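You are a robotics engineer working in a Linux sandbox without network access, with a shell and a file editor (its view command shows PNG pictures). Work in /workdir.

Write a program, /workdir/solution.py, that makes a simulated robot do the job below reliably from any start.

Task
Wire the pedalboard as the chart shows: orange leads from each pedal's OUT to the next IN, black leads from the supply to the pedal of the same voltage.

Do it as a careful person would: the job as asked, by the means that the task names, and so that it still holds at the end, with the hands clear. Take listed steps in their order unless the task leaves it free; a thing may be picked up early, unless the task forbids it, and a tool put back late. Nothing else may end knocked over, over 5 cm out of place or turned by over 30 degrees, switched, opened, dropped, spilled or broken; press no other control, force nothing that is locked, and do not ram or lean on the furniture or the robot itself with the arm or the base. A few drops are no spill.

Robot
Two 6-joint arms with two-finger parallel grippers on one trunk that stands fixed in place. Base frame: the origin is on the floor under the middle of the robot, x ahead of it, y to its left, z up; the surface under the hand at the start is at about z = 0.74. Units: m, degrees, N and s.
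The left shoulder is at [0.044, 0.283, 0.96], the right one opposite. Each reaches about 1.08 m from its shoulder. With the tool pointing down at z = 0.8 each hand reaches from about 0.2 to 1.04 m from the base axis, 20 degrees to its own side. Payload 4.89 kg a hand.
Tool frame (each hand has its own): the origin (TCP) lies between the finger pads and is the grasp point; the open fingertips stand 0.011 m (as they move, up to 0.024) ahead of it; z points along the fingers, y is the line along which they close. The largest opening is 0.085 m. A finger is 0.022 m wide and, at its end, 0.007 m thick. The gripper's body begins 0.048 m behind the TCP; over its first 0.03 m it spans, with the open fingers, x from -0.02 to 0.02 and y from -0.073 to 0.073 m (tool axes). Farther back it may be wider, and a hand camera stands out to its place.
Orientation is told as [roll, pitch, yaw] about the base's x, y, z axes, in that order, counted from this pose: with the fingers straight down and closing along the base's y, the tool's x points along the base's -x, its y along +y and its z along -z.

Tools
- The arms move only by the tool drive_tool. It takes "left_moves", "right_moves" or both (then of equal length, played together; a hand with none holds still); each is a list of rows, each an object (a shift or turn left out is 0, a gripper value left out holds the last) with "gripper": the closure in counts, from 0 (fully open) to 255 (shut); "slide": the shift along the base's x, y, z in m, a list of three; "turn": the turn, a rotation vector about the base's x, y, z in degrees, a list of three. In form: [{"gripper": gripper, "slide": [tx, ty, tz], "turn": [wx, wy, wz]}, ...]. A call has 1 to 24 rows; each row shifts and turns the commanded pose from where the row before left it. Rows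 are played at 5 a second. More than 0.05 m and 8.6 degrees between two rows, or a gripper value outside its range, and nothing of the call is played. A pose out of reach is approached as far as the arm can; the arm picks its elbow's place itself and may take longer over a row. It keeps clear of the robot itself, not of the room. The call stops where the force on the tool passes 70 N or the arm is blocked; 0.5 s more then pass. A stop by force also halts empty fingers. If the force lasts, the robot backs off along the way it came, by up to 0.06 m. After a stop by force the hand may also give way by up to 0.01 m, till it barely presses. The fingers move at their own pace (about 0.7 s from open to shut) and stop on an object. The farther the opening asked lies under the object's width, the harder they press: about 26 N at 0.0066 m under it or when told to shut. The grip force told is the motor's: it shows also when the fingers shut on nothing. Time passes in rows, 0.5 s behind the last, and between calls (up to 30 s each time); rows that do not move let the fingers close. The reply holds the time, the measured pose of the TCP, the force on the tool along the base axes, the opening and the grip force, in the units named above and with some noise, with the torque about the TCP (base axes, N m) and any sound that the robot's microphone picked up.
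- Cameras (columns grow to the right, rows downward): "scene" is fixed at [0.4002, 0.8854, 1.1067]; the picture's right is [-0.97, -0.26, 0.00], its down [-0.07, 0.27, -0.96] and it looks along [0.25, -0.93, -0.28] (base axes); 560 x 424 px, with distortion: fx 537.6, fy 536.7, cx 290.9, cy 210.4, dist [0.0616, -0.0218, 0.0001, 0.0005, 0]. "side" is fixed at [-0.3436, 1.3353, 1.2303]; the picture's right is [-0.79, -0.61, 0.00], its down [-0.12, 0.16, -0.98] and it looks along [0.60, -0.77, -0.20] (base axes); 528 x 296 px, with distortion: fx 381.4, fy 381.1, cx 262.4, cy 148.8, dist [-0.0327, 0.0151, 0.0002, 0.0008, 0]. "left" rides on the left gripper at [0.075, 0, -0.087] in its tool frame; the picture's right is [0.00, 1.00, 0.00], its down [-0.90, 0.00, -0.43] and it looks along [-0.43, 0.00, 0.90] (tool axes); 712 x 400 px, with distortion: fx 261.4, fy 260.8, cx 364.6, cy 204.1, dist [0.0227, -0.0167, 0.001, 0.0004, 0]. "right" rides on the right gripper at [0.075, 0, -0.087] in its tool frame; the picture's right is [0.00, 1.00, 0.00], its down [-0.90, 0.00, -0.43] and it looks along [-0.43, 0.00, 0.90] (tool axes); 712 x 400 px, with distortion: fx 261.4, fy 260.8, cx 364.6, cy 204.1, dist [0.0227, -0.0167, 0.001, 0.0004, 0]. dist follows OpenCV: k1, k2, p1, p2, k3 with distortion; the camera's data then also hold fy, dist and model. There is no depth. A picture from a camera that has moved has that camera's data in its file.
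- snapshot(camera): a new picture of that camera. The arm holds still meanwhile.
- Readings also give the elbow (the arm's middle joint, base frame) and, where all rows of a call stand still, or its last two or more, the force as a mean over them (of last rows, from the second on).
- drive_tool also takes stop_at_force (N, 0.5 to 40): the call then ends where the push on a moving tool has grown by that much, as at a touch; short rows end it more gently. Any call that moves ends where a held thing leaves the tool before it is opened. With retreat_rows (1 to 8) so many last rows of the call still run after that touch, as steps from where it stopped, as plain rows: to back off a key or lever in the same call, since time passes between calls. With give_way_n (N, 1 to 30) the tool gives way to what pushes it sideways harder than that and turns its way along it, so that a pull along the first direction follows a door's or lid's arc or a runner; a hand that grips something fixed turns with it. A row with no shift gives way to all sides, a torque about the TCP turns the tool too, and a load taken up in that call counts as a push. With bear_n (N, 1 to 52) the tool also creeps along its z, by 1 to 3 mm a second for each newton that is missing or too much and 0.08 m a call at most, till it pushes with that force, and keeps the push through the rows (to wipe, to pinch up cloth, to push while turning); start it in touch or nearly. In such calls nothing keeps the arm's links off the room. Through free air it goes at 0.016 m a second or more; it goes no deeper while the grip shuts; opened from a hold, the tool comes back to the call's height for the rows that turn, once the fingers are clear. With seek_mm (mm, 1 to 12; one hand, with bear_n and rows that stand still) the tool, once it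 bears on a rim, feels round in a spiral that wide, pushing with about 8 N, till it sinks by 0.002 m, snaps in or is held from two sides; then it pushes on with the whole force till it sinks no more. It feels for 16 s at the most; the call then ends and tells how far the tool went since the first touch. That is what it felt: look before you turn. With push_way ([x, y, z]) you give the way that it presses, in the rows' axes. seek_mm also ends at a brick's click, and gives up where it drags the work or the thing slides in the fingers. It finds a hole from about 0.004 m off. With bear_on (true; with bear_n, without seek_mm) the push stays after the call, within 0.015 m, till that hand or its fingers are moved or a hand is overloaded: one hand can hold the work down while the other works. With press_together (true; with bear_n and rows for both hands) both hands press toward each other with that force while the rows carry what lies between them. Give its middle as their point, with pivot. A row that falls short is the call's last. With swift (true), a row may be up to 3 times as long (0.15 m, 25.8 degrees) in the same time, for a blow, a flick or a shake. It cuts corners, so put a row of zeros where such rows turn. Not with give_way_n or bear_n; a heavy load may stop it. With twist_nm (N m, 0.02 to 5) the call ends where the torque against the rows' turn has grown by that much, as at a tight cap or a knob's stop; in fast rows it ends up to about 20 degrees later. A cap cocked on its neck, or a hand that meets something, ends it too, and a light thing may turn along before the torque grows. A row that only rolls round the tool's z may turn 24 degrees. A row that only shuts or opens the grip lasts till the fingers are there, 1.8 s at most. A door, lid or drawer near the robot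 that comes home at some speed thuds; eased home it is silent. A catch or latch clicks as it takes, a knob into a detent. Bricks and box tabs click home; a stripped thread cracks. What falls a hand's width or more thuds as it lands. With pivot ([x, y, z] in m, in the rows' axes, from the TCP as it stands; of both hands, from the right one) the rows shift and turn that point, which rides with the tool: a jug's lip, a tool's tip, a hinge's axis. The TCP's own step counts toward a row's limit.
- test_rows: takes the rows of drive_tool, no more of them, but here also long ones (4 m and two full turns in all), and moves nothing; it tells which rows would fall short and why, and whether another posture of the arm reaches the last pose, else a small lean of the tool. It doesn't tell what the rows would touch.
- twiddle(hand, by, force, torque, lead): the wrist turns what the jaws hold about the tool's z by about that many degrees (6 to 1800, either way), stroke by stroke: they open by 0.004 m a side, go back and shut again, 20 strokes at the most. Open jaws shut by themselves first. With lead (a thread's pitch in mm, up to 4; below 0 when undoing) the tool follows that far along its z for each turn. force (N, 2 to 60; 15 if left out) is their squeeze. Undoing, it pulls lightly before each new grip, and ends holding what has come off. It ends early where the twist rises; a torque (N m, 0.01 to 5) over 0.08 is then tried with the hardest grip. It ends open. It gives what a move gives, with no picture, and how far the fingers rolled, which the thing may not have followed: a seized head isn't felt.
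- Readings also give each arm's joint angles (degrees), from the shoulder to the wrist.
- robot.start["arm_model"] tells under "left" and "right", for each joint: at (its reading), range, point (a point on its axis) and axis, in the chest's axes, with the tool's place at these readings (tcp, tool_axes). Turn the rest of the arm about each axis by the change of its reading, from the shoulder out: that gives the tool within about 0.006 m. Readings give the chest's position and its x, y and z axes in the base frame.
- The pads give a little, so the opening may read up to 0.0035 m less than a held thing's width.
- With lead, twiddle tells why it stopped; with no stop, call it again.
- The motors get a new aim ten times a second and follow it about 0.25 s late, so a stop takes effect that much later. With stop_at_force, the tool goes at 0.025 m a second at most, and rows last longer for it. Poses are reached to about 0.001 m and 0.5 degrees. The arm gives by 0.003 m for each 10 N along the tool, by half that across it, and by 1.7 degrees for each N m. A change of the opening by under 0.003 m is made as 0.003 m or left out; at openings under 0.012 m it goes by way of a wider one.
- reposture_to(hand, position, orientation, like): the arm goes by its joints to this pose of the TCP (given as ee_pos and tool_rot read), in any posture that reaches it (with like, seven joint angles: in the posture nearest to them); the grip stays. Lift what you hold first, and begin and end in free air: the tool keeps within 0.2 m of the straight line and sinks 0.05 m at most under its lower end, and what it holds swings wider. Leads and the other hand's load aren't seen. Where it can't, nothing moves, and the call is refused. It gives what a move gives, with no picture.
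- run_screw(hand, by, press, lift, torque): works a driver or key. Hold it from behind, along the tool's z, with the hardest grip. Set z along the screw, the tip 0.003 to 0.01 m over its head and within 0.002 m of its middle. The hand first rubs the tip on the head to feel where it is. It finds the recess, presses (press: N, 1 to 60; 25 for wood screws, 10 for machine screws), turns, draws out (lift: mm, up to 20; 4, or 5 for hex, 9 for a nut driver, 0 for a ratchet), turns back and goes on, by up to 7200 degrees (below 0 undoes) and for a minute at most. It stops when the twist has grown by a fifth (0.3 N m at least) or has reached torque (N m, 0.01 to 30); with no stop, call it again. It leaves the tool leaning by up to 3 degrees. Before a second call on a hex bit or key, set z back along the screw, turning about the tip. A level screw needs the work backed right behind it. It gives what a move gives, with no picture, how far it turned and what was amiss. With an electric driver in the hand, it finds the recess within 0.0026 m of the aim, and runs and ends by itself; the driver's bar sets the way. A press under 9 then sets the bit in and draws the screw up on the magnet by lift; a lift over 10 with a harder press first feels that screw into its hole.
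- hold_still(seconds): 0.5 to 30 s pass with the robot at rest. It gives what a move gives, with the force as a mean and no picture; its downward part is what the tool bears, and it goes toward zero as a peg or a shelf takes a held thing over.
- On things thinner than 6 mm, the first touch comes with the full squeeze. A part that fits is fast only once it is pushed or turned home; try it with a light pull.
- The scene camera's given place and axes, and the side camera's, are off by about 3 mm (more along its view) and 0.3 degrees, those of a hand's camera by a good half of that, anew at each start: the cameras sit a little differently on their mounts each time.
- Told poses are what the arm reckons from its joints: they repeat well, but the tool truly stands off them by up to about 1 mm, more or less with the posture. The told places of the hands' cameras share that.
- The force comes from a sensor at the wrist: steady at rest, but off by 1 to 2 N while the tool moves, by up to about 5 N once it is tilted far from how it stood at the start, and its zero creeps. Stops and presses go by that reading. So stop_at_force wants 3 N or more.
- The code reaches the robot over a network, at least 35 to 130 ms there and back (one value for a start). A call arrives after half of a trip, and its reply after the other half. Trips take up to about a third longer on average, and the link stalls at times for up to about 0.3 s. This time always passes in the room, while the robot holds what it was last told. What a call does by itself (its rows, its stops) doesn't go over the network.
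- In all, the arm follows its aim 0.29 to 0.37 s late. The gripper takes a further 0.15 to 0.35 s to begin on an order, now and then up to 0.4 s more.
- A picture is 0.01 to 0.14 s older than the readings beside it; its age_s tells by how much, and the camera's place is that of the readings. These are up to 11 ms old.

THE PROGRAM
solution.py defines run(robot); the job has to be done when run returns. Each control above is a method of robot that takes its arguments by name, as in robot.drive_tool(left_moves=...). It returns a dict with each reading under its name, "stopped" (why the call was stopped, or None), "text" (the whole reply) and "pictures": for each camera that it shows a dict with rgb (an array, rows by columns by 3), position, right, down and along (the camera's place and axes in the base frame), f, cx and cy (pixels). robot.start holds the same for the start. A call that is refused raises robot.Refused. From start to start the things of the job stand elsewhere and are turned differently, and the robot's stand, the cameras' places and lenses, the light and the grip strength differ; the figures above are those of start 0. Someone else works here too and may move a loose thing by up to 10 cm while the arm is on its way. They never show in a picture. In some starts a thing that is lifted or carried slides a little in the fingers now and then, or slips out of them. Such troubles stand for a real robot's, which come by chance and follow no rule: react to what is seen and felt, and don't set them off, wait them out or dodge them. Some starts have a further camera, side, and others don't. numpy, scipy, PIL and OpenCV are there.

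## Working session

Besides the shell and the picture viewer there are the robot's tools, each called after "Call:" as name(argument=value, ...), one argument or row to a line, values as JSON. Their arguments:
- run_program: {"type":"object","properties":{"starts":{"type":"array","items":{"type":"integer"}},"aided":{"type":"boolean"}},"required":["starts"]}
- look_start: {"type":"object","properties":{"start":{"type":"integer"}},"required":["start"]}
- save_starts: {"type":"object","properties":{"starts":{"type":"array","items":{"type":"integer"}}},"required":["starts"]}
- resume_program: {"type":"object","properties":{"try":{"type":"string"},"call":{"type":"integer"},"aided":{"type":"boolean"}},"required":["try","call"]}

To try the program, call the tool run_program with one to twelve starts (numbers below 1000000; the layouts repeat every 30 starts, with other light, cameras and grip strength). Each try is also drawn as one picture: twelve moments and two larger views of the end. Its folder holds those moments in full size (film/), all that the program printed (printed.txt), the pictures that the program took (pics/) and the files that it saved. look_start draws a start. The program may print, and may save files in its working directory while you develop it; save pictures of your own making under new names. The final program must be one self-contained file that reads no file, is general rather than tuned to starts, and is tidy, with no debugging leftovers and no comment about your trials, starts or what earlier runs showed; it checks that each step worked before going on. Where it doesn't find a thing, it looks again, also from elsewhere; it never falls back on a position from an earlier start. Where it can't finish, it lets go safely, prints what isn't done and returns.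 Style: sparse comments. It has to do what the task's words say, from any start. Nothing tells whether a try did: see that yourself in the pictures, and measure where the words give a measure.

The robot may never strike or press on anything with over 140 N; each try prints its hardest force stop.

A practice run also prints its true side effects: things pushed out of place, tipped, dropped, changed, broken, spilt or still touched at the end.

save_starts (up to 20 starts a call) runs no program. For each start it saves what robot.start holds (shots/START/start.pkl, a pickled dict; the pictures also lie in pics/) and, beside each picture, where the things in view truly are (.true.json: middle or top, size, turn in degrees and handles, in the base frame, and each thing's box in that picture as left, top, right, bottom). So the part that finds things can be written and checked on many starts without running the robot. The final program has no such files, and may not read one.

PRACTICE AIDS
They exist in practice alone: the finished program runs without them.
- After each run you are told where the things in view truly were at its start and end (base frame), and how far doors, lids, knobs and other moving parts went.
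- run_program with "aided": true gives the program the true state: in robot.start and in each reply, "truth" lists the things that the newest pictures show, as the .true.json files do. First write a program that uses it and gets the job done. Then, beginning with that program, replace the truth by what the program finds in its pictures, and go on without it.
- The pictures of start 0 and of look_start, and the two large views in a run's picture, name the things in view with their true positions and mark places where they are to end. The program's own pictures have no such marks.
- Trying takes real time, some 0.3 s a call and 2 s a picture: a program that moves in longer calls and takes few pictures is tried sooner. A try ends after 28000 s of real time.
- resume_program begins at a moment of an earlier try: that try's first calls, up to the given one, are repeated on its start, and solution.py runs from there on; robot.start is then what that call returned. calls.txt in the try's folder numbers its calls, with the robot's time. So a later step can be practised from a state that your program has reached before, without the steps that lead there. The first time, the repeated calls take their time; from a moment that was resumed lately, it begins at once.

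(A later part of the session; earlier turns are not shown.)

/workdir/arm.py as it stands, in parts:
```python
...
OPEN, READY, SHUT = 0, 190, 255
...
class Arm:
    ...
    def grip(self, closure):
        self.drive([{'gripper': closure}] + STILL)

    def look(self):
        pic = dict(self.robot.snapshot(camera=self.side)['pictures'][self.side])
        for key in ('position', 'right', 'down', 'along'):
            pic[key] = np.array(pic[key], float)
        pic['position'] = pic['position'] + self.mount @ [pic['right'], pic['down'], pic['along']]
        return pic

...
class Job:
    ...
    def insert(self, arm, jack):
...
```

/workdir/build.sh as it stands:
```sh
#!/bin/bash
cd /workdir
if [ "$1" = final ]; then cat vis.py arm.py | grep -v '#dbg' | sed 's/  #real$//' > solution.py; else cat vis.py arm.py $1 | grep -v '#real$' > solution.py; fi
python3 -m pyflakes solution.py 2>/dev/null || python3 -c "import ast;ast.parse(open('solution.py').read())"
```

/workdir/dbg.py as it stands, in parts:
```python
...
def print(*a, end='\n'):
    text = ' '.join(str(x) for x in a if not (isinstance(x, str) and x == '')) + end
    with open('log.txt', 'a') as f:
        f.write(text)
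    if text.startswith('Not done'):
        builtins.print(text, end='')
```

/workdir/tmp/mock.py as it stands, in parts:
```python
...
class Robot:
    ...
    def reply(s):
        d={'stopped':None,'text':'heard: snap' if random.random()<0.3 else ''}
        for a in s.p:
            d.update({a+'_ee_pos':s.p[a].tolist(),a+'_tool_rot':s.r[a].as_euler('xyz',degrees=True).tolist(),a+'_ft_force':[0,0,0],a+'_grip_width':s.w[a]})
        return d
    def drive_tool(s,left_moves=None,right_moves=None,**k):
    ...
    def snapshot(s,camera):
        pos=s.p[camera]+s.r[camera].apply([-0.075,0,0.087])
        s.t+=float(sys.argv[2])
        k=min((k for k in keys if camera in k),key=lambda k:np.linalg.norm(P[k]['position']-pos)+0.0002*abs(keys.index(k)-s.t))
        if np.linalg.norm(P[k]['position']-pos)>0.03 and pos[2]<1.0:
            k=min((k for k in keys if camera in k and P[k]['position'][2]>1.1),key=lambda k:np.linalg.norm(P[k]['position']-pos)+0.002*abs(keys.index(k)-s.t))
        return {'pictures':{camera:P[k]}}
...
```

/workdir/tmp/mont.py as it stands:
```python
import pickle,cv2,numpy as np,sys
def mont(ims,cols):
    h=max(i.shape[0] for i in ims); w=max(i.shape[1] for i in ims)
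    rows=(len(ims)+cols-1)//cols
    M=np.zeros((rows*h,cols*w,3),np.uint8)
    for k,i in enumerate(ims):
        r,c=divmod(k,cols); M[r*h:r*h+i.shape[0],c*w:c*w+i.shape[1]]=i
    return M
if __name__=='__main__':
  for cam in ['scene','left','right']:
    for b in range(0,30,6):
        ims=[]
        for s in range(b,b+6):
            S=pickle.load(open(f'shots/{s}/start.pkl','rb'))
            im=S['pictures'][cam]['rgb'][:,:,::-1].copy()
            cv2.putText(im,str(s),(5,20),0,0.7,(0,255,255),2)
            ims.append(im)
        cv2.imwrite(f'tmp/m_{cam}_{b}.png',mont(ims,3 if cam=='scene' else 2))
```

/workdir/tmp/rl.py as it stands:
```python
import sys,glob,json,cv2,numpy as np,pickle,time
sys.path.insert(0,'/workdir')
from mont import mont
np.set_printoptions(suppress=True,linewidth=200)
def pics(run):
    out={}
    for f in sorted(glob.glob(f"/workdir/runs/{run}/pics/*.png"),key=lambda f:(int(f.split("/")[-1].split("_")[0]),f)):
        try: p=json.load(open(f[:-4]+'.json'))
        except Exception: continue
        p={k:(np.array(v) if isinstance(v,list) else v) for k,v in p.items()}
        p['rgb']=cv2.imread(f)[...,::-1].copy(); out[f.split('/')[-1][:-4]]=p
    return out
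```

View /workdir/tmp/a.png

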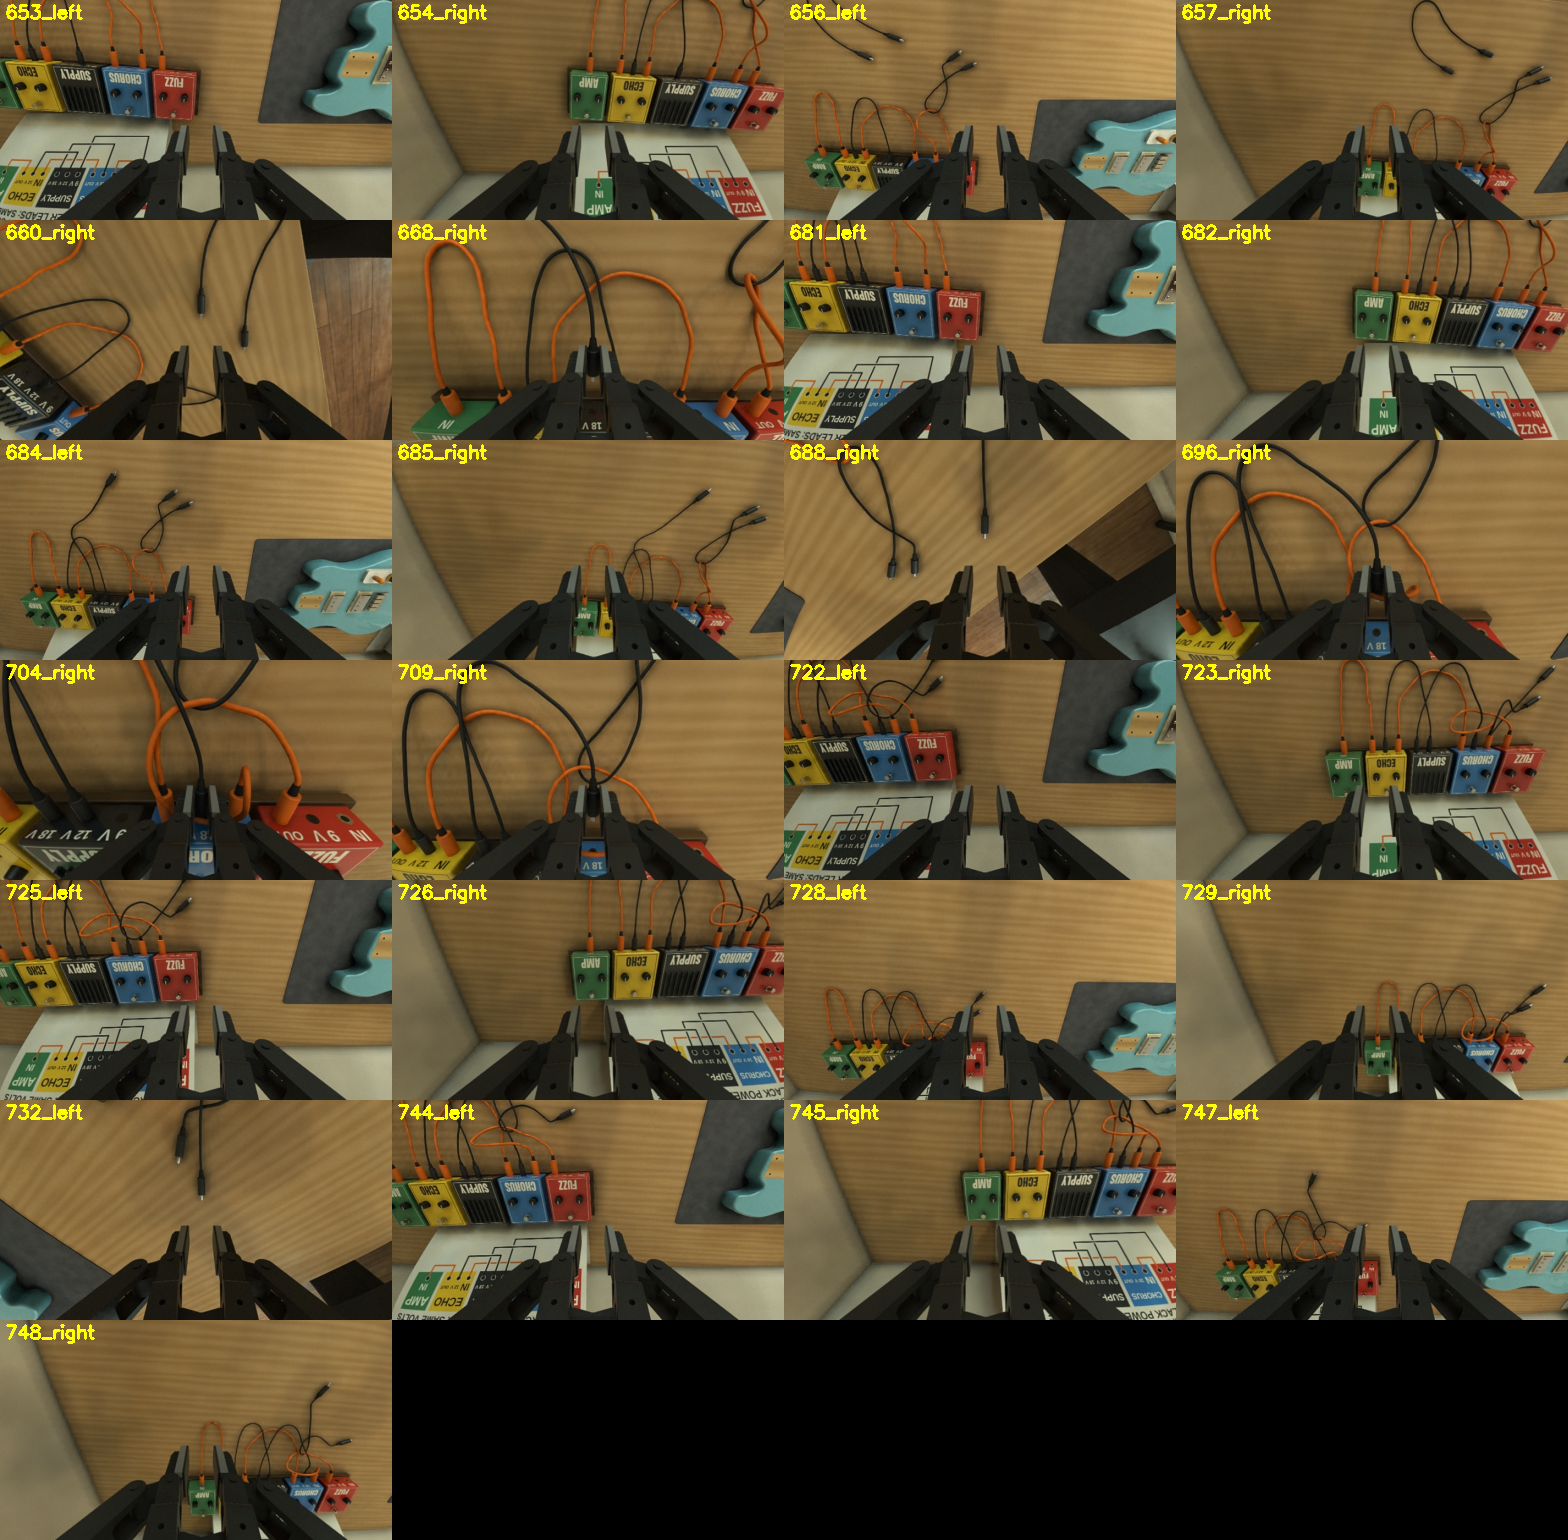

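```bash
cd /workdir && python3 - <<'E'
import sys
sys.path.insert(0,'tmp')
from rl import *
P=pics('023_start96')
ims=[]
for n in ['696_right','704_right','709_right','722_left','723_right','682_right']:
    im=P[n]['rgb'][...,::-1].copy(); im=(255*(im/255)**0.7).astype('u1')
    cv2.putText(im,n,(5,18),0,0.6,(0,255,255),2); ims.append(im)
cv2.imwrite('tmp/a.png',mont(ims,2))
E
ls runs/023_start96 runs/023_start96/film; cat runs/023_start96/*.json 2>/dev/null | head -c 1500
```

```text
runs/023_start96:
calls.txt
film
film.png
log.txt
pics
printed.txt
solution.py

runs/023_start96/film:
00_0s.png
01_41s.png
02_85s.png
03_153s.png
04_221s.png
05_321s.png
06_446s.png
07_621s.png
08_806s.png
09_995s.png
10_1169s.png
11_1345s.png
```

View /workdir/tmp/a.png

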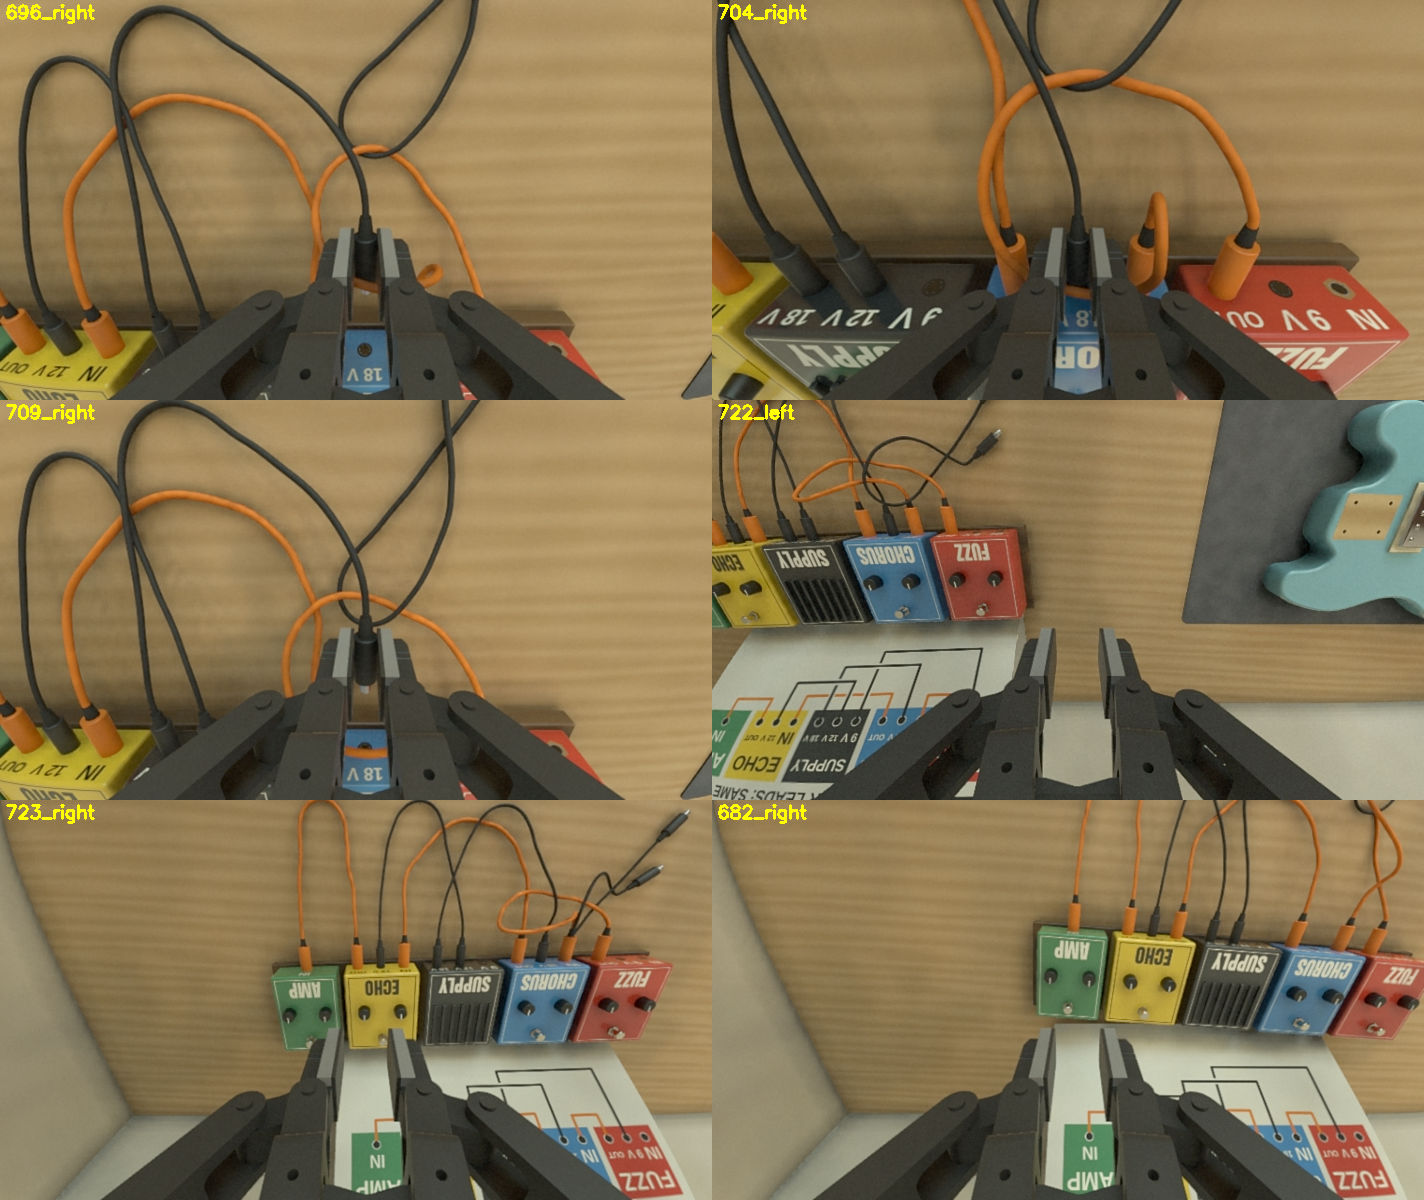

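```bash
cd /workdir && sed -n 312,336p arm.py; cat exp7.py | head -60; cat runs/023_start70/printed.txt; python3 - <<'E'
L=[l.split() for l in open('/workdir/runs/023_start70/calls.txt')]
t0=0
out=[]
for n,t,_,k in L:
    t=float(t)
    out.append(f"{n}:{'S' if k=='snapshot' else round(t-t0,1)}")
    t0=t
print(' '.join(out[230:400]))
E
```

```text
    def pick(self, grip, goal):
        """Takes a lead with the arm that suits the grip and the goal best, and gives that arm."""
        arm, idle = sorted(self.arms, reverse=True, key=lambda arm: (
            arm.reaches(grip.place), arm.reaches(goal), arm.wrist_yaw(grip.place, grip.yaw) is not None,
            arm.sign * (grip.place[1] + goal[1])))
        kind = grip.kind
        self.tried.append(grip.place)
        grip.flip = 0.0 if arm.wrist_yaw(grip.place, grip.yaw) is not None else np.pi
        yaw = arm.wrist_yaw(grip.place, grip.yaw + grip.flip)
        idle.go(np.array([0.36, 0.5 * idle.sign]), 0.32)
        arm.go(grip.place + 0.02 * heading(yaw)[:2], HOVER, yaw)
        grip.slack = arm.read('ft_force')
        view = TableView([arm.look()], grip.place - 0.1, grip.place + 0.1, self.hidden())
        if grip.back:
            found, gap = find_cable(view, kind, grip.place, grip.yaw), 0.0004
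        else:
            plug = next((plug for plug in find_plugs(view, kind) if np.linalg.norm(plug.place - grip.place) < 0.015
                         and abs(wrap(plug.yaw - grip.yaw)) < 0.5), None)
            found = plug and (plug.point(kind.shoulder - GRIP_BACK), plug.yaw)
            gap = 0.0035 if plug and crowded(view, plug) else 0.0012
        if not found:
            raise Setback('the lead is no longer there')
        spot, level = found[0], FINGERTIP + gap
        arm.go(spot, level + 0.045, yaw + wrap(found[1] - grip.yaw))

def run(robot):
    job = Job(robot)
    job.measure_board(0)
    job.survey()
    start = job.pose.copy()
    lead = max(job.leads[PATCH], key=lambda l: job.on_board(l.ends[0].place)[0])
    grip = job.best_grip(lead, lead.ends, lambda grip: -5 * job.on_board(grip.place)[1])
    arm = job.pick(grip, grip.place)
    arm.carry(arm.place, 0.04)
    rest = arm.read('ft_force')
    arm.carry(job.at(0.235, 0.035), 0.115, force=20)
    eye = job.arms[1]
    p = job.at(0.13, 0.06)
    eye.go(job.at(0.0, 0.15), 0.2, np.radians(25), np.radians(-50))
    h = 0.13
    while h < 0.40:
        arm.go(job.at(0.235, 0.035), h, step=0.006, stop_at_force=20)
        f = arm.read('ft_force') - rest
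        print(f'{h:.2f}', f.round(0), end=' ')
        if h > 0.24:
            if eye.place[2] > TABLE + 0.1:
                eye.go(p, 0.1, None, np.radians(-50))
                eye.go(p, 0.056, None, np.radians(-50), step=0.01, stop_at_force=5)
            eye.look()
        if np.linalg.norm(f) > 24 or h > 0.3 and np.linalg.norm(f) < 5:
            break
        h += 0.012
    eye.go(job.at(0.0, 0.15), 0.2, 0.0)
    arm.go(arm.place, 0.2, step=0.006)
    arm.go(job.at(0.3, 0.1), 0.09, step=0.02)
    arm.put_down()
    job.survey()
    print(((job.pose - start) * [1e3, 1e3, 57]).round(1))
231:S 232:2.3 233:S 234:S 235:3.8 236:1.9 237:S 238:1.4 239:2.1 240:1.5 241:1.7 242:2.9 243:5.8 244:3.0 245:1.5 246:1.5 247:2.7 248:S 249:S 250:2.2 251:S 252:S 253:3.9 254:2.7 255:S 256:1.4 257:2.1 258:1.5 259:1.5 260:11.9 261:3.4 262:5.5 263:3.1 264:4.2 265:3.1 266:1.5 267:1.5 268:2.8 269:S 270:S 271:2.2 272:S 273:S 274:3.9 275:2.5 276:S 277:1.4 278:2.1 279:1.7 280:1.5 281:11.9 282:2.4 283:3.5 284:3.1 285:4.2 286:2.9 287:1.5 288:1.5 289:3.6 290:S 291:S 292:2.4 293:S 294:S 295:3.9 296:2.3 297:S 298:1.4 299:2.1 300:1.5 301:1.5 302:2.9 303:6.9 304:S 305:2.6 306:1.9 307:1.1 308:3.1 309:1.1 310:1.1 311:1.1 312:1.1 313:1.1 314:0.9 315:1.1 316:2.0 317:1.5 318:2.7 319:S 320:S 321:2.2 322:S 323:S 324:4.6 325:2.5 326:S 327:1.3 328:2.1 329:1.5 330:1.7 331:1.6 332:1.5 333:2.7 334:S 335:S 336:2.2 337:S 338:S 339:3.8 340:3.1 341:S 342:1.4 343:2.1 344:1.7 345:6.2 346:1.7 347:1.5 348:3.1 349:S 350:S 351:2.2 352:S 353:S 354:4.1 355:2.9 356:S 357:1.4 358:2.1 359:1.7 360:1.5 361:2.8 362:2.9 363:S 364:2.6 365:1.7 366:1.1 367:3.0 368:1.1 369:1.1 370:1.2 371:1.1 372:0.9 373:0.9 374:1.5 375:1.5 376:2.7 377:S 378:S 379:2.3 380:S 381:S 382:3.5 383:3.1 384:S 385:1.3 386:2.2 387:1.7 388:1.7 389:11.8 390:4.7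 391:3.6 392:3.1 393:4.2 394:2.9 395:1.6 396:1.5 397:2.5 398:S 399:S 400:2.3
```

```bash
cd /workdir && cat > exp8.py <<'E'


def run(robot):
    print(robot.start['text'])
    job = Job(robot)
    arm = job.arms[0]
    arm.look()
    robot.snapshot(camera='scene')
    arm.grip(SHUT)
    print(arm.reply['text'])
    arm.look()
    robot.snapshot(camera='scene')
E
./build.sh exp8.py; python3 - <<'E'
import sys
sys.path.insert(0,'/workdir/tmp')
from rl import *
P=pics('023_start70')
print([n for n in P if 340<int(n.split('_')[0])<420])
E
```

```text
['341_left', '349_left', '365_left', '366_right', '368_left', '369_right', '372_left', '380_left', '381_right', '383_left', '384_right', '388_left', '396_left', '397_right', '399_left', '400_right', '403_left', '411_left']
```

Call:
resume_program(
  try="023_start70",
  call=344,
)

```text
start 70: the program ran to its end; ended at 661 s after 5 calls; force stops 0; side effects: patch lead1 is still touched; picture: runs/024_start70/film.png
truly, at the start (base frame, m): patch lead middle [0.62, 0.267, 0.743]; patch plug middle [0.582, 0.38, 0.747], turned 170.0 degrees; patch plug middle [0.624, 0.386, 0.747], turned 12.0 degrees; patch lead middle [0.588, 0.007, 0.743]; patch plug middle [0.545, 0.118, 0.747], turned 19.0 degrees; patch plug middle [0.587, 0.126, 0.747], turned 154.0 degrees; patch lead middle [0.545, -0.304, 0.743]; patch plug middle [0.542, -0.185, 0.747], turned -1.0 degrees; patch plug middle [0.584, -0.192, 0.747], turned 138.0 degrees; power lead middle [0.415, 0.248, 0.743]; power plug middle [0.443, 0.353, 0.746], turned 0.0 degrees; power plug middle [0.48, 0.335, 0.746], turned -20.0 degrees; power lead middle [0.486, -0.014, 0.743]; power plug middle [0.412, 0.065, 0.746], turned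 58.0 degrees; power plug middle [0.447, 0.087, 0.746], turned 38.0 degrees; power lead middle [0.448, -0.301, 0.743]
truly, at the end (base frame, m): patch lead middle [0.528, 0.144, 0.757]; patch plug middle [0.639, 0.183, 0.776], turned -93.0 degrees; patch plug middle [0.637, 0.138, 0.776], turned 88.0 degrees; patch lead middle [0.499, -0.032, 0.752]; patch plug middle [0.627, -0.073, 0.776], turned -93.0 degrees; patch plug middle [0.506, 0.111, 0.747], turned -9.0 degrees; patch lead middle [0.545, -0.304, 0.743]; patch plug middle [0.542, -0.185, 0.747], turned -1.0 degrees; patch plug middle [0.584, -0.192, 0.747], turned 138.0 degrees; power lead middle [0.314, 0.214, 0.743]; power plug middle [0.322, 0.355, 0.746], turned 169.0 degrees; power plug middle [0.351, 0.265, 0.746], turned -178.0 degrees; power lead middle [0.327, 0.027, 0.743]; power plug middle [0.282, 0.114, 0.746], turned 11.0 degrees; power plug middle [0.294, 0.135, 0.746], turned 29.0 degrees; power lead middle [0.335, -0.288, 0.743]
clock: 654.6
left_ee_pos: [0.5049, 0.1004, 0.769]
left_tool_rot: [-0.4, -0.3, 82.0]
left_ft_force: [1.6, 0.3, 4.7]
left_wrist_torque: [0.0, -0.03, -0.02]
left_grip_width: 0.0223
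left_grasp_force: 1.1
left_joint angles: [21.8, 29.0, 0.0, 116.1, 145.3, 90.4, 103.8]
left_elbow: [0.2492, 0.337, 1.3318]
right_ee_pos: [0.3605, -0.4995, 1.0602]
right_tool_rot: [0.0, 0.2, -0.1]
right_ft_force: [0.6, 1.1, 0.0]
right_wrist_torque: [-0.14, 0.08, 0.01]
right_grip_width: 0.0215
right_grasp_force: 0.0
right_joint angles: [-40.3, -29.6, 0.0, 123.5, 93.8, 90.1, -40.2]
right_elbow: [-0.0949, -0.2789, 1.33]
left joints allow a turn about the tool's z of: [270.0, -70.0]
chest position: [0.0001, 0.0, 0.9599]
chest axes: [[1.0, 0.0, 0.0], [0.0, 1.0, 0.0], [0.0, 0.0, 1.0]]
clock: 660.7
left_ee_pos: [0.5039, 0.1001, 0.7685]
left_tool_rot: [0.0, 0.0, 82.0]
left_ft_force: [0.2, 0.4, 3.7]
left_mean force: [0.25, 0.82, 3.98]
left_wrist_torque: [-0.09, -0.02, -0.01]
left_grip_width: 0.0148
left_grasp_force: 30.8
left_joint angles: [21.6, 29.0, 0.0, 116.1, 145.1, 90.0, 103.6]
left_elbow: [0.2493, 0.3382, 1.3319]
right_ee_pos: [0.3605, -0.4995, 1.0602]
right_tool_rot: [0.0, 0.2, -0.1]
right_ft_force: [0.5, 1.3, 0.0]
right_mean force: [0.72, 1.12, 0.06]
right_wrist_torque: [-0.18, 0.05, 0.02]
right_grip_width: 0.0215
right_grasp_force: 0.0
right_joint angles: [-40.3, -29.6, 0.0, 123.5, 93.8, 90.1, -40.2]
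right_elbow: [-0.0949, -0.2789, 1.33]
left joints allow a turn about the tool's z of: [270.0, -70.0]
chest position: [0.0001, 0.0, 0.9599]
chest axes: [[1.0, 0.0, 0.0], [0.0, 1.0, 0.0], [0.0, 0.0, 1.0]]
```

```bash
cd /workdir && cat > solution.py <<'E'
def run(robot):
    r = robot.drive_tool(left_moves=[{'gripper': 255}, {}])
    print(r['stopped'])
    print(r['text'][:420])
    robot.snapshot(camera='left')
E
ls runs/024_start70/pics | tail; cat runs/024_start70/calls.txt | tail -8; sed -n 340,348p runs/023_start70/calls.txt
```

```text
393_left.json
393_left.png
394_scene.json
394_scene.png
396_left.json
396_left.png
397_scene.json
397_scene.png
342 650.8 s drive_tool
343 652.9 s drive_tool
344 654.6 s drive_tool
345 654.6 s snapshot
346 654.7 s snapshot
347 660.7 s drive_tool
348 660.7 s snapshot
349 660.8 s snapshot
340 649.4 s drive_tool
341 649.4 s snapshot
342 650.8 s drive_tool
343 652.9 s drive_tool
344 654.6 s drive_tool
345 660.8 s drive_tool
346 662.5 s drive_tool
347 664.0 s drive_tool
348 667.1 s drive_tool
```

Call:
resume_program(
  try="023_start70",
  call=344,
)

```text
start 70: the program ran to its end; ended at 661 s after 2 calls; force stops 1, the hardest at 70 N; side effects: patch lead2 b is still touched; patch lead1 is still touched; picture: runs/025_start70/film.png
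truly, at the start (base frame, m): patch lead middle [0.62, 0.267, 0.743]; patch plug middle [0.582, 0.38, 0.747], turned 170.0 degrees; patch plug middle [0.624, 0.386, 0.747], turned 12.0 degrees; patch lead middle [0.588, 0.007, 0.743]; patch plug middle [0.545, 0.118, 0.747], turned 19.0 degrees; patch plug middle [0.587, 0.126, 0.747], turned 154.0 degrees; patch lead middle [0.545, -0.304, 0.743]; patch plug middle [0.542, -0.185, 0.747], turned -1.0 degrees; patch plug middle [0.584, -0.192, 0.747], turned 138.0 degrees; power lead middle [0.415, 0.248, 0.743]; power plug middle [0.443, 0.353, 0.746], turned 0.0 degrees; power plug middle [0.48, 0.335, 0.746], turned -20.0 degrees; power lead middle [0.486, -0.014, 0.743]; power plug middle [0.412, 0.065, 0.746], turned 58.0 degrees; power plug middle [0.447, 0.087, 0.746], turned 38.0 degrees; power lead middle [0.448, -0.301, 0.743]
truly, at the end (base frame, m): patch lead middle [0.529, 0.143, 0.76]; patch plug middle [0.639, 0.183, 0.776], turned -93.0 degrees; patch plug middle [0.637, 0.139, 0.776], turned 88.0 degrees; patch lead middle [0.5, -0.033, 0.752]; patch plug middle [0.627, -0.073, 0.776], turned -93.0 degrees; patch plug middle [0.519, 0.107, 0.747], turned -15.0 degrees; patch lead middle [0.545, -0.304, 0.743]; patch plug middle [0.542, -0.185, 0.747], turned -1.0 degrees; patch plug middle [0.584, -0.192, 0.747], turned 138.0 degrees; power lead middle [0.314, 0.214, 0.743]; power plug middle [0.322, 0.355, 0.746], turned 169.0 degrees; power plug middle [0.351, 0.265, 0.746], turned -178.0 degrees; power lead middle [0.327, 0.027, 0.743]; power plug middle [0.282, 0.114, 0.746], turned 11.0 degrees; power plug middle [0.294, 0.135, 0.746], turned 29.0 degrees; power lead middle [0.335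, -0.288, 0.743]
stopped in row 2 (left hand): the force on the tool passed its limit at 70 N (the readings are from after the stop); the commanded pose is now the measured one
clock: 660.8
left_ee_pos: [0.5037, 0.1001, 0.7761]
left_tool_rot: [0.0, 0.0, 82.0]
left_ft_force: [0.2, 1.5, 2.2]
left_mean force: [-0.29, 1.08, 5.95]
left_wrist_torque: [-0.13, -0.03, -0.03]
left_grip_width: 0.0029
left_grasp_force: 30.5
left_joint angles: [21.6, 28.1, 0.0, 116.0, 144.1, 90.0, 103.6]
left_elbow: [0.2429, 0.34, 1.335]
right_ee_pos: [0.3604, -0.4995, 1.0602]
right_tool_rot: [0.0, 0.2, -0.1]
right_ft_f
```

```bash
cd /workdir && cat > solution.py <<'E'
def run(robot):
    r = robot.drive_tool(left_moves=[{'slide': [0, 0, 0.001]}, {}])
    print(r['clock'], r['left_ee_pos'], r['left_ft_force'])
    r = robot.drive_tool(left_moves=[{'gripper': 255}, {}])
    print(r['stopped'])
    print(r['text'][:320])
    robot.snapshot(camera='left')
E
python3 - <<'E'
import sys
sys.path.insert(0,'/workdir/tmp')
from rl import *
ims=[]
for f in ['023_start70/pics/388_left','024_start70/pics/393_left','024_start70/pics/396_left']+[g[len('/workdir/runs/'):-4] for g in sorted(glob.glob('/workdir/runs/025_start70/pics/39*_left.png'))[-1:]]:
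    im=cv2.imread(f'/workdir/runs/{f}.png'); im=(255*(im/255)**0.7).astype('u1')
    im=cv2.resize(im[100:330,200:530],None,fx=2,fy=2)
    cv2.putText(im,f,(5,18),0,0.6,(0,255,255),2); ims.append(im)
cv2.imwrite('/workdir/tmp/a.png',mont(ims,2))
E
```

```text
(no output)
```

View /workdir/tmp/a.png

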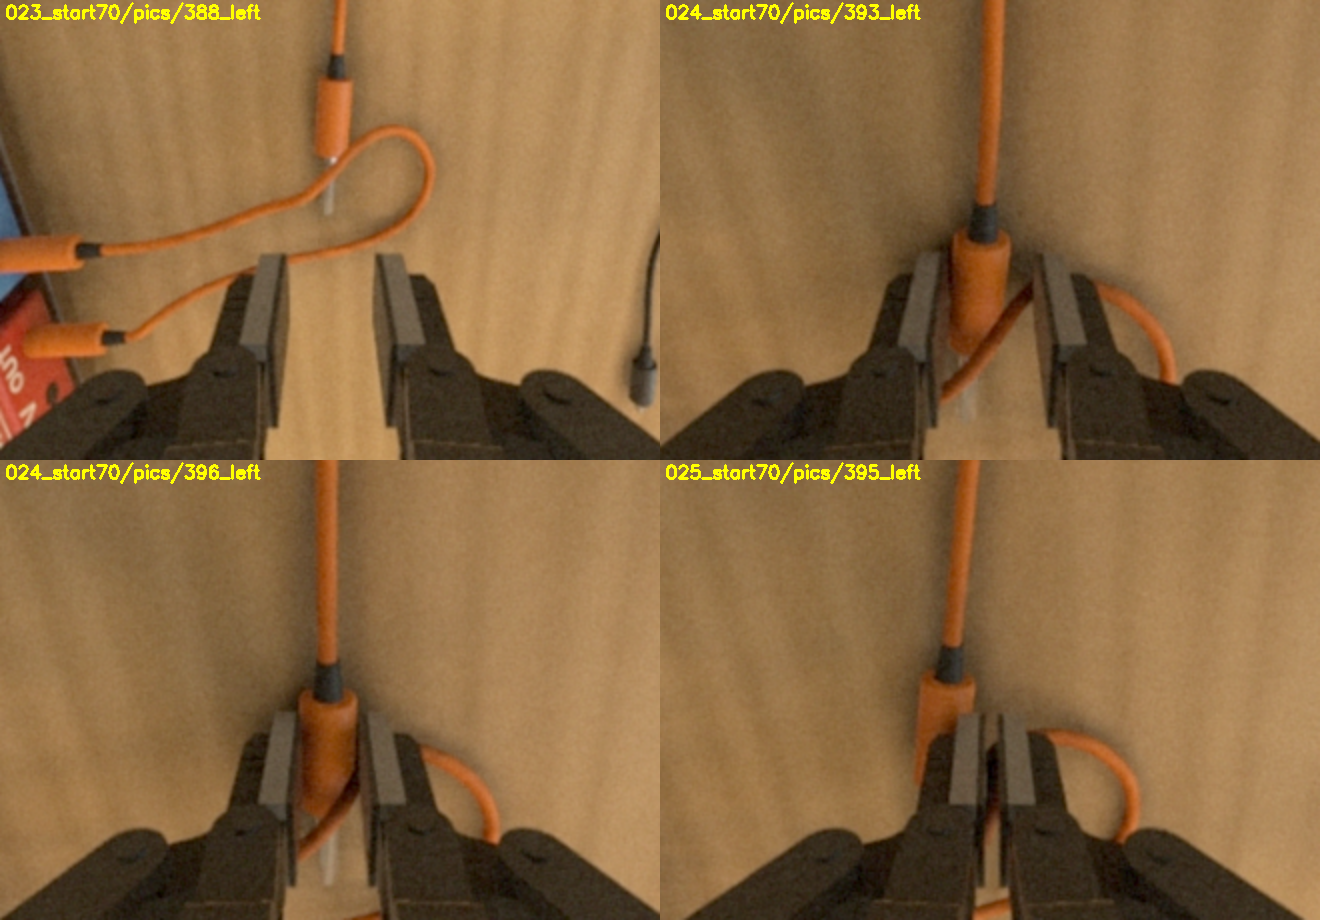

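Call:
resume_program(
  try="023_start70",
  call=344,
)

```text
start 70: the program ran to its end; ended at 658 s after 3 calls; force stops 0; side effects: patch lead2 b is still touched; patch lead1 is still touched; picture: runs/026_start70/film.png
truly, at the start (base frame, m): patch lead middle [0.62, 0.267, 0.743]; patch plug middle [0.582, 0.38, 0.747], turned 170.0 degrees; patch plug middle [0.624, 0.386, 0.747], turned 12.0 degrees; patch lead middle [0.588, 0.007, 0.743]; patch plug middle [0.545, 0.118, 0.747], turned 19.0 degrees; patch plug middle [0.587, 0.126, 0.747], turned 154.0 degrees; patch lead middle [0.545, -0.304, 0.743]; patch plug middle [0.542, -0.185, 0.747], turned -1.0 degrees; patch plug middle [0.584, -0.192, 0.747], turned 138.0 degrees; power lead middle [0.415, 0.248, 0.743]; power plug middle [0.443, 0.353, 0.746], turned 0.0 degrees; power plug middle [0.48, 0.335, 0.746], turned -20.0 degrees; power lead middle [0.486, -0.014, 0.743]; power plug middle [0.412, 0.065, 0.746], turned 58.0 degrees; power plug middle [0.447, 0.087, 0.746], turned 38.0 degrees; power lead middle [0.448, -0.301, 0.743]
truly, at the end (base frame, m): patch lead middle [0.53, 0.142, 0.761]; patch plug middle [0.639, 0.183, 0.776], turned -93.0 degrees; patch plug middle [0.637, 0.139, 0.776], turned 88.0 degrees; patch lead middle [0.499, -0.035, 0.752]; patch plug middle [0.627, -0.073, 0.776], turned -93.0 degrees; patch plug middle [0.518, 0.105, 0.747], turned -18.0 degrees; patch lead middle [0.545, -0.304, 0.743]; patch plug middle [0.542, -0.185, 0.747], turned -1.0 degrees; patch plug middle [0.584, -0.192, 0.747], turned 138.0 degrees; power lead middle [0.314, 0.214, 0.743]; power plug middle [0.322, 0.355, 0.746], turned 169.0 degrees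; power plug middle [0.351, 0.265, 0.746], turned -178.0 degrees; power lead middle [0.327, 0.027, 0.743]; power plug middle [0.282, 0.114, 0.746], turned 11.0 degrees; power plug middle [0.294, 0.135, 0.746], turned 29.0 degrees; power lead middle [0.335, -0.288, 0.743]
655.7 [0.5042, 0.1004, 0.7691] [2.0, 1.0, 3.9]
None
clock: 657.6
left_ee_pos: [0.5051, 0.0989, 0.7772]
left_tool_rot: [-0.6, 0.5, 81.9]
left_ft_force: [-1.9, 1.1, 21.8]
left_mean force: [-1.92, 1.74, 14.81]
left_wrist_torque: [-0.32, -0.11, -0.08]
left_grip_width: 0.0029
left_grasp_force: 30.8
left_joint angles: [21.5, 28.0, 0.0, 116.2, 144.9, 89.6, 103.4]
left_elbow: [
```

```bash
cd /workdir && python3 - <<'E'
import glob,re,collections
C=collections.Counter()
for f in sorted(glob.glob('runs/01[7-9]*/log.txt')+glob.glob('runs/02[0-3]*/log.txt')):
    for l in open(f):
        m=re.search(r'^(\w+).*? [lr]@\S+ c([\d.]+)(.*)',l)
        if not m: continue
        rest=m[3]
        typ='cable' if 'cable0' in rest else 'body c'+m[2]
        head=rest.split(' grip')[0].split('->')[0]
        res='miss' if 'missed' in head else 'slip' if 'slipped' in rest else 'askew' if 'askew' in rest else 'odd' if re.search(r' z\d',head) or (re.search(r' w\d',head) and typ!='cable') else 'ok'
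        C[typ,res]+=1
        if res!='ok': print(f[5:17],l[:150].strip())
for k in sorted(C): print(k,C[k])
E
```

```text
017_start46/ first -0.031 [ 4. 33.] r@-1,34,-96 c0.3 w2.3 SETBACK the fingers missed the plug
017_start46/ first -0.031 [ 4. 33.] r@-1,34,-97 c1.0 w2.3 SETBACK the fingers missed the plug
017_start46/ first -0.031 [ 4. 32.] r@-1,34,-97 c1.7 w2.3 SETBACK the fingers missed the plug
017_start46/ park r@-3,36,65 c1.2 cable0.07 z3 w0.0 -> [ 4. 35.]
017_start46/ park r@-4,35,95 c1.2 cable0.08 z3 w1.7 -> [-5. 29.]
017_start46/ blind first r@-1,30,128 c1.1 cable0.04 z3 w1.7 -> [-0. 26.]
017_start50/ park l@1,32,92 c1.1 cable0.04 z2 w2.9 -> [ 4. 27.]
017_start53/ park r@-10,19,109 c0.3 z8 w0.0 SETBACK the fingers missed the plug
017_start66/ park r@2,18,-8 c1.2 cable0.06 z221 w0.0 -> [-14.  29.] SETBACK the pedalboard was lost from sight SETBACK the pedalboard was lost from sight SETBACK t
017_start67/ park l@28,37,81 c0.3 z46 w0.0 SETBACK the fingers missed the plug
017_start67/ park l@28,37,82 c1.0 z48 w0.0 SETBACK the fingers missed the plug
017_start69/ spread crossed l@26,10,56 c0.3 z10 w0.0 SETBACK the fingers missed the plug
023_start61/ second -0.206 r@-21,16,-99 c0.3 z9 w1.4 SETBACK the fingers missed the plug
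023_start61/ stage l@-21,19,-176 c0.3 z7 w0.0 SETBACK the fingers missed the plug
023_start61/ stage l@-21,19,173 c1.0 z8 w0.0 SETBACK the fingers missed the plug
023_start61/ stage l@-21,19,-173 c1.7 z8 w0.0 SETBACK the fingers missed the plug
023_start61/ blind first r@-21,14,162 c1.2 cable0.05 flip z2 w2.2 -> [-11.  24.]
023_start62/ park r@-19,21,60 c0.3 z9 w7.0 SETBACK the plug slipped out of the fingers
023_start62/ park r@-19,21,61 c1.0 z3 -> [-19.  28.]
023_start62/ first -0.031 [ 5. 35.] r@6,32,72 c0.3 z2 grip 2.6,0.0,0.3 hole [] in 4:-2 10:6 max 10 F [-6.1 -1.  -0.9] at [-0.3 -0.2]
023_start68/ first -0.106 [-10.  32.] r@-19,20,8 c0.3 w2.7 SETBACK the fingers missed the plug
023_start70/ second 0.075 l@12,16,52 c0.3 w0.0 SETBACK the fingers missed the plug
023_start70/ second 0.075 l@9,14,84 c0.3 z8 w2.9 SETBACK the fingers missed the plug
023_start79/ first -0.106 [-11.  32.] r@-19,19,43 c0.3 z9 w8.3 grip -4.9,2.6,-10.6 SETBACK the plug sits askew in the fingers -> [-9. 24.] taut
('body c0.0', 'ok') 483
('body c0.3', 'askew') 1
('body c0.3', 'miss') 9
('body c0.3', 'odd') 1
('body c0.3', 'ok') 56
('body c0.3', 'slip') 1
('body c0.7', 'ok') 1
('body c1.0', 'miss') 3
('body c1.0', 'odd') 1
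('body c1.0', 'ok') 1
('body c1.7', 'miss') 2
('cable', 'odd') 6
('cable', 'ok') 25
```

```bash
cd /workdir && cat > solution.py <<'E'
def run(robot):
    r = robot.drive_tool(left_moves=[{'gripper': 255}, {}], stop_at_force=8)
    print(r['stopped'])
    print(r['text'][:420])
    robot.snapshot(camera='left')
E
```

```text
(no output)
```

Call:
resume_program(
  try="023_start70",
  call=344,
)

```text
start 70: the program ran to its end; ended at 660 s after 2 calls; force stops 0; side effects: patch lead1 is still touched; picture: runs/027_start70/film.png
truly, at the start (base frame, m): patch lead middle [0.62, 0.267, 0.743]; patch plug middle [0.582, 0.38, 0.747], turned 170.0 degrees; patch plug middle [0.624, 0.386, 0.747], turned 12.0 degrees; patch lead middle [0.588, 0.007, 0.743]; patch plug middle [0.545, 0.118, 0.747], turned 19.0 degrees; patch plug middle [0.587, 0.126, 0.747], turned 154.0 degrees; patch lead middle [0.545, -0.304, 0.743]; patch plug middle [0.542, -0.185, 0.747], turned -1.0 degrees; patch plug middle [0.584, -0.192, 0.747], turned 138.0 degrees; power lead middle [0.415, 0.248, 0.743]; power plug middle [0.443, 0.353, 0.746], turned 0.0 degrees; power plug middle [0.48, 0.335, 0.746], turned -20.0 degrees; power lead middle [0.486, -0.014, 0.743]; power plug middle [0.412, 0.065, 0.746], turned 58.0 degrees; power plug middle [0.447, 0.087, 0.746], turned 38.0 degrees; power lead middle [0.448, -0.301, 0.743]
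truly, at the end (base frame, m): patch lead middle [0.528, 0.145, 0.76]; patch plug middle [0.639, 0.183, 0.776], turned -93.0 degrees; patch plug middle [0.637, 0.139, 0.776], turned 88.0 degrees; patch lead middle [0.497, -0.032, 0.755]; patch plug middle [0.627, -0.073, 0.776], turned -93.0 degrees; patch plug middle [0.504, 0.111, 0.747], turned -9.0 degrees; patch lead middle [0.545, -0.304, 0.743]; patch plug middle [0.542, -0.185, 0.747], turned -1.0 degrees; patch plug middle [0.584, -0.192, 0.747], turned 138.0 degrees; power lead middle [0.314, 0.214, 0.743]; power plug middle [0.322, 0.355, 0.746], turned 169.0 degrees; power plug middle [0.351, 0.265, 0.746], turned -178.0 degrees; power lead middle [0.327, 0.027, 0.743]; power plug middle [0.282, 0.114, 0.746], turned 11.0 degrees; power plug middle [0.294, 0.135, 0.746], turned 29.0 degrees; power lead middle [0.335, -0.288, 0.743]
stopped in row 1 (left hand): the force on the tool changed by as much as was asked; the commanded pose now lies on the row's line, as far along as the tool got
clock: 660.1
left_ee_pos: [0.5027, 0.1002, 0.7739]
left_tool_rot: [0.0, -0.1, 82.0]
left_ft_force: [-2.7, 0.6, 10.0]
left_mean force: [0.48, 0.88, 4.31]
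left_wrist_torque: [-0.03, -0.09, -0.02]
left_grip_width: 0.0113
left_grasp_force: 30.1
left_joint angles: [21.7, 28.3, 0.0, 116.0, 144.2, 90.1, 103.7]
left_elbow: [0.2449, 0.339, 1.334]
right_ee_pos: [0.3597, -0.4996, 1.0604]
right_tool_rot: [0.0, 0.2, -0.1]
right_f
```

```bash
cd /workdir && cat > solution.py <<'E'
import numpy as np
def run(robot):
    def show(r):
        print(r['clock'], r['right_ee_pos'], r['right_ft_force'], r['right_grip_width'], r['stopped'])
    show(robot.start)
    show(robot.drive_tool(right_moves=[{'gripper': 190}, {}]))
    show(robot.drive_tool(right_moves=[{'slide': [0, 0, 0.035]}] * 3 + [{}]))
    robot.snapshot(camera='right')
    robot.snapshot(camera='scene')
    for i in range(8):
        show(robot.drive_tool(right_moves=[{'slide': [0.004, -0.038, 0.016]}, {}]))
        if i in (1, 3):
            robot.snapshot(camera='right')
            robot.snapshot(camera='scene')
E
sed -n 660,668p runs/023_start96/calls.txt
```

```text
660 1200.3 s drive_tool
661 1201.2 s drive_tool
662 1202.1 s drive_tool
663 1203.6 s drive_tool
664 1205.1 s drive_tool
665 1208.2 s drive_tool
666 1208.2 s snapshot
667 1208.3 s snapshot
668 1210.8 s drive_tool
```

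Call:
resume_program(
  try="023_start96",
  call=662,
)

```text
start 96: the program ran to its end; ended at 1214 s after 16 calls; force stops 0; side effects: none; picture: runs/028_start96/film.png
truly, at the start (base frame, m): patch lead middle [0.745, 0.209, 0.743]; patch plug middle [0.714, 0.324, 0.747], turned 171.0 degrees; patch plug middle [0.756, 0.327, 0.747], turned 173.0 degrees; patch lead middle [0.671, -0.16, 0.743]; patch plug middle [0.653, -0.048, 0.747], turned 14.0 degrees; patch plug middle [0.695, -0.048, 0.747], turned 83.0 degrees; patch lead middle [0.671, -0.35, 0.745]; patch plug middle [0.655, -0.232, 0.747], turned -122.0 degrees; patch plug middle [0.697, -0.234, 0.747], turned 38.0 degrees; power lead middle [0.595, 0.198, 0.743]; power plug middle [0.545, 0.295, 0.746], turned 43.0 degrees; power plug middle [0.585, 0.306, 0.746], turned 22.0 degrees; power lead middle [0.608, -0.064, 0.743]; power plug middle [0.567, 0.037, 0.746], turned 38.0 degrees; power plug middle [0.608, 0.045, 0.746], turned 28.0 degrees; power lead middle [0.643, -0.341, 0.742]
truly, at the end (base frame, m): patch lead middle [0.718, -0.008, 0.789]; patch plug middle [0.766, 0.08, 0.776], turned -86.0 degrees; patch plug middle [0.767, 0.036, 0.776], turned -90.0 degrees; patch lead middle [0.662, -0.103, 0.757]; patch plug middle [0.768, -0.026, 0.776], turned 87.0 degrees; patch plug middle [0.772, -0.176, 0.776], turned 85.0 degrees; patch lead middle [0.659, -0.275, 0.759]; patch plug middle [0.773, -0.238, 0.776], turned 1.0 degrees; patch plug middle [0.775, -0.307, 0.776], turned 87.0 degrees; power lead middle [0.678, 0.083, 0.755]; power plug middle [0.58, 0.14, 0.746], turned 68.0 degrees; power plug middle [0.6, 0.118, 0.746], turned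 84.0 degrees; power lead middle [0.663, -0.062, 0.765]; power plug middle [0.76, 0.005, 0.775], turned -65.0 degrees; power plug middle [0.763, -0.132, 0.775], turned 78.0 degrees; power lead middle [0.661, -0.16, 0.756]
1202.1 [0.7396, 0.0639, 0.7964] [-3.7, 1.2, -2.0] 0.0116 None
1203.6 [0.741, 0.0635, 0.7969] [-2.7, 0.9, -0.6] 0.0217 None
1205.1 [0.7406, 0.0637, 0.9009] [-1.4, 1.3, -2.6] 0.0217 None
1206.3 [0.7424, 0.029, 0.9121] [-5.8, 9.4, -11.9] 0.0213 None
1207.4 [0.7473, -0.0079, 0.9296] [-3.2, 12.8, -10.0] 0.0217 None
1208.6 [0.7531, -0.0508, 0.9501] [0.4, 1.0, -0.3] 0.0217 None
1209.7 [0.7574, -0.0881, 0.9661] [-0.8, 0.3, -0.5] 0.0217 None
1210.9 [0.7613, -0.1263, 0.9822] [-0.8, 1.4, -0.2] 0.0217 None
1212.0 [0.7649, -0.1641, 0.9983] [-0.5, 1.2, -0.1] 0.0217 None
1213.1 [0.7696, -0.2023, 1.014] [-0.2, 1.4, 0.9] 0.0217 None
1214.2 [0.7735, -0.2401, 1.0299] [-0.6, 0.9, 0.1] 0.0217 None
```

```bash
cd /workdir && cat > solution.py <<'E'
import numpy as np
def run(robot):
    def show(r):
        print(r['clock'], r['right_ee_pos'], r['right_ft_force'], r['right_grip_width'], r['stopped'])
    show(robot.start)
    show(robot.drive_tool(right_moves=[{'gripper': 190}, {}]))
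    show(robot.drive_tool(right_moves=[{'slide': [0, 0, 0.035]}] * 3 + [{}]))
    robot.snapshot(camera='right')
    robot.snapshot(camera='scene')
    for i in range(8):
        show(robot.drive_tool(right_moves=[{'slide': [0, 0, 0.016]}, {}]))
        if i in (1, 3, 7):
            robot.snapshot(camera='right')
            robot.snapshot(camera='scene')
E
```

```text
(no output)
```

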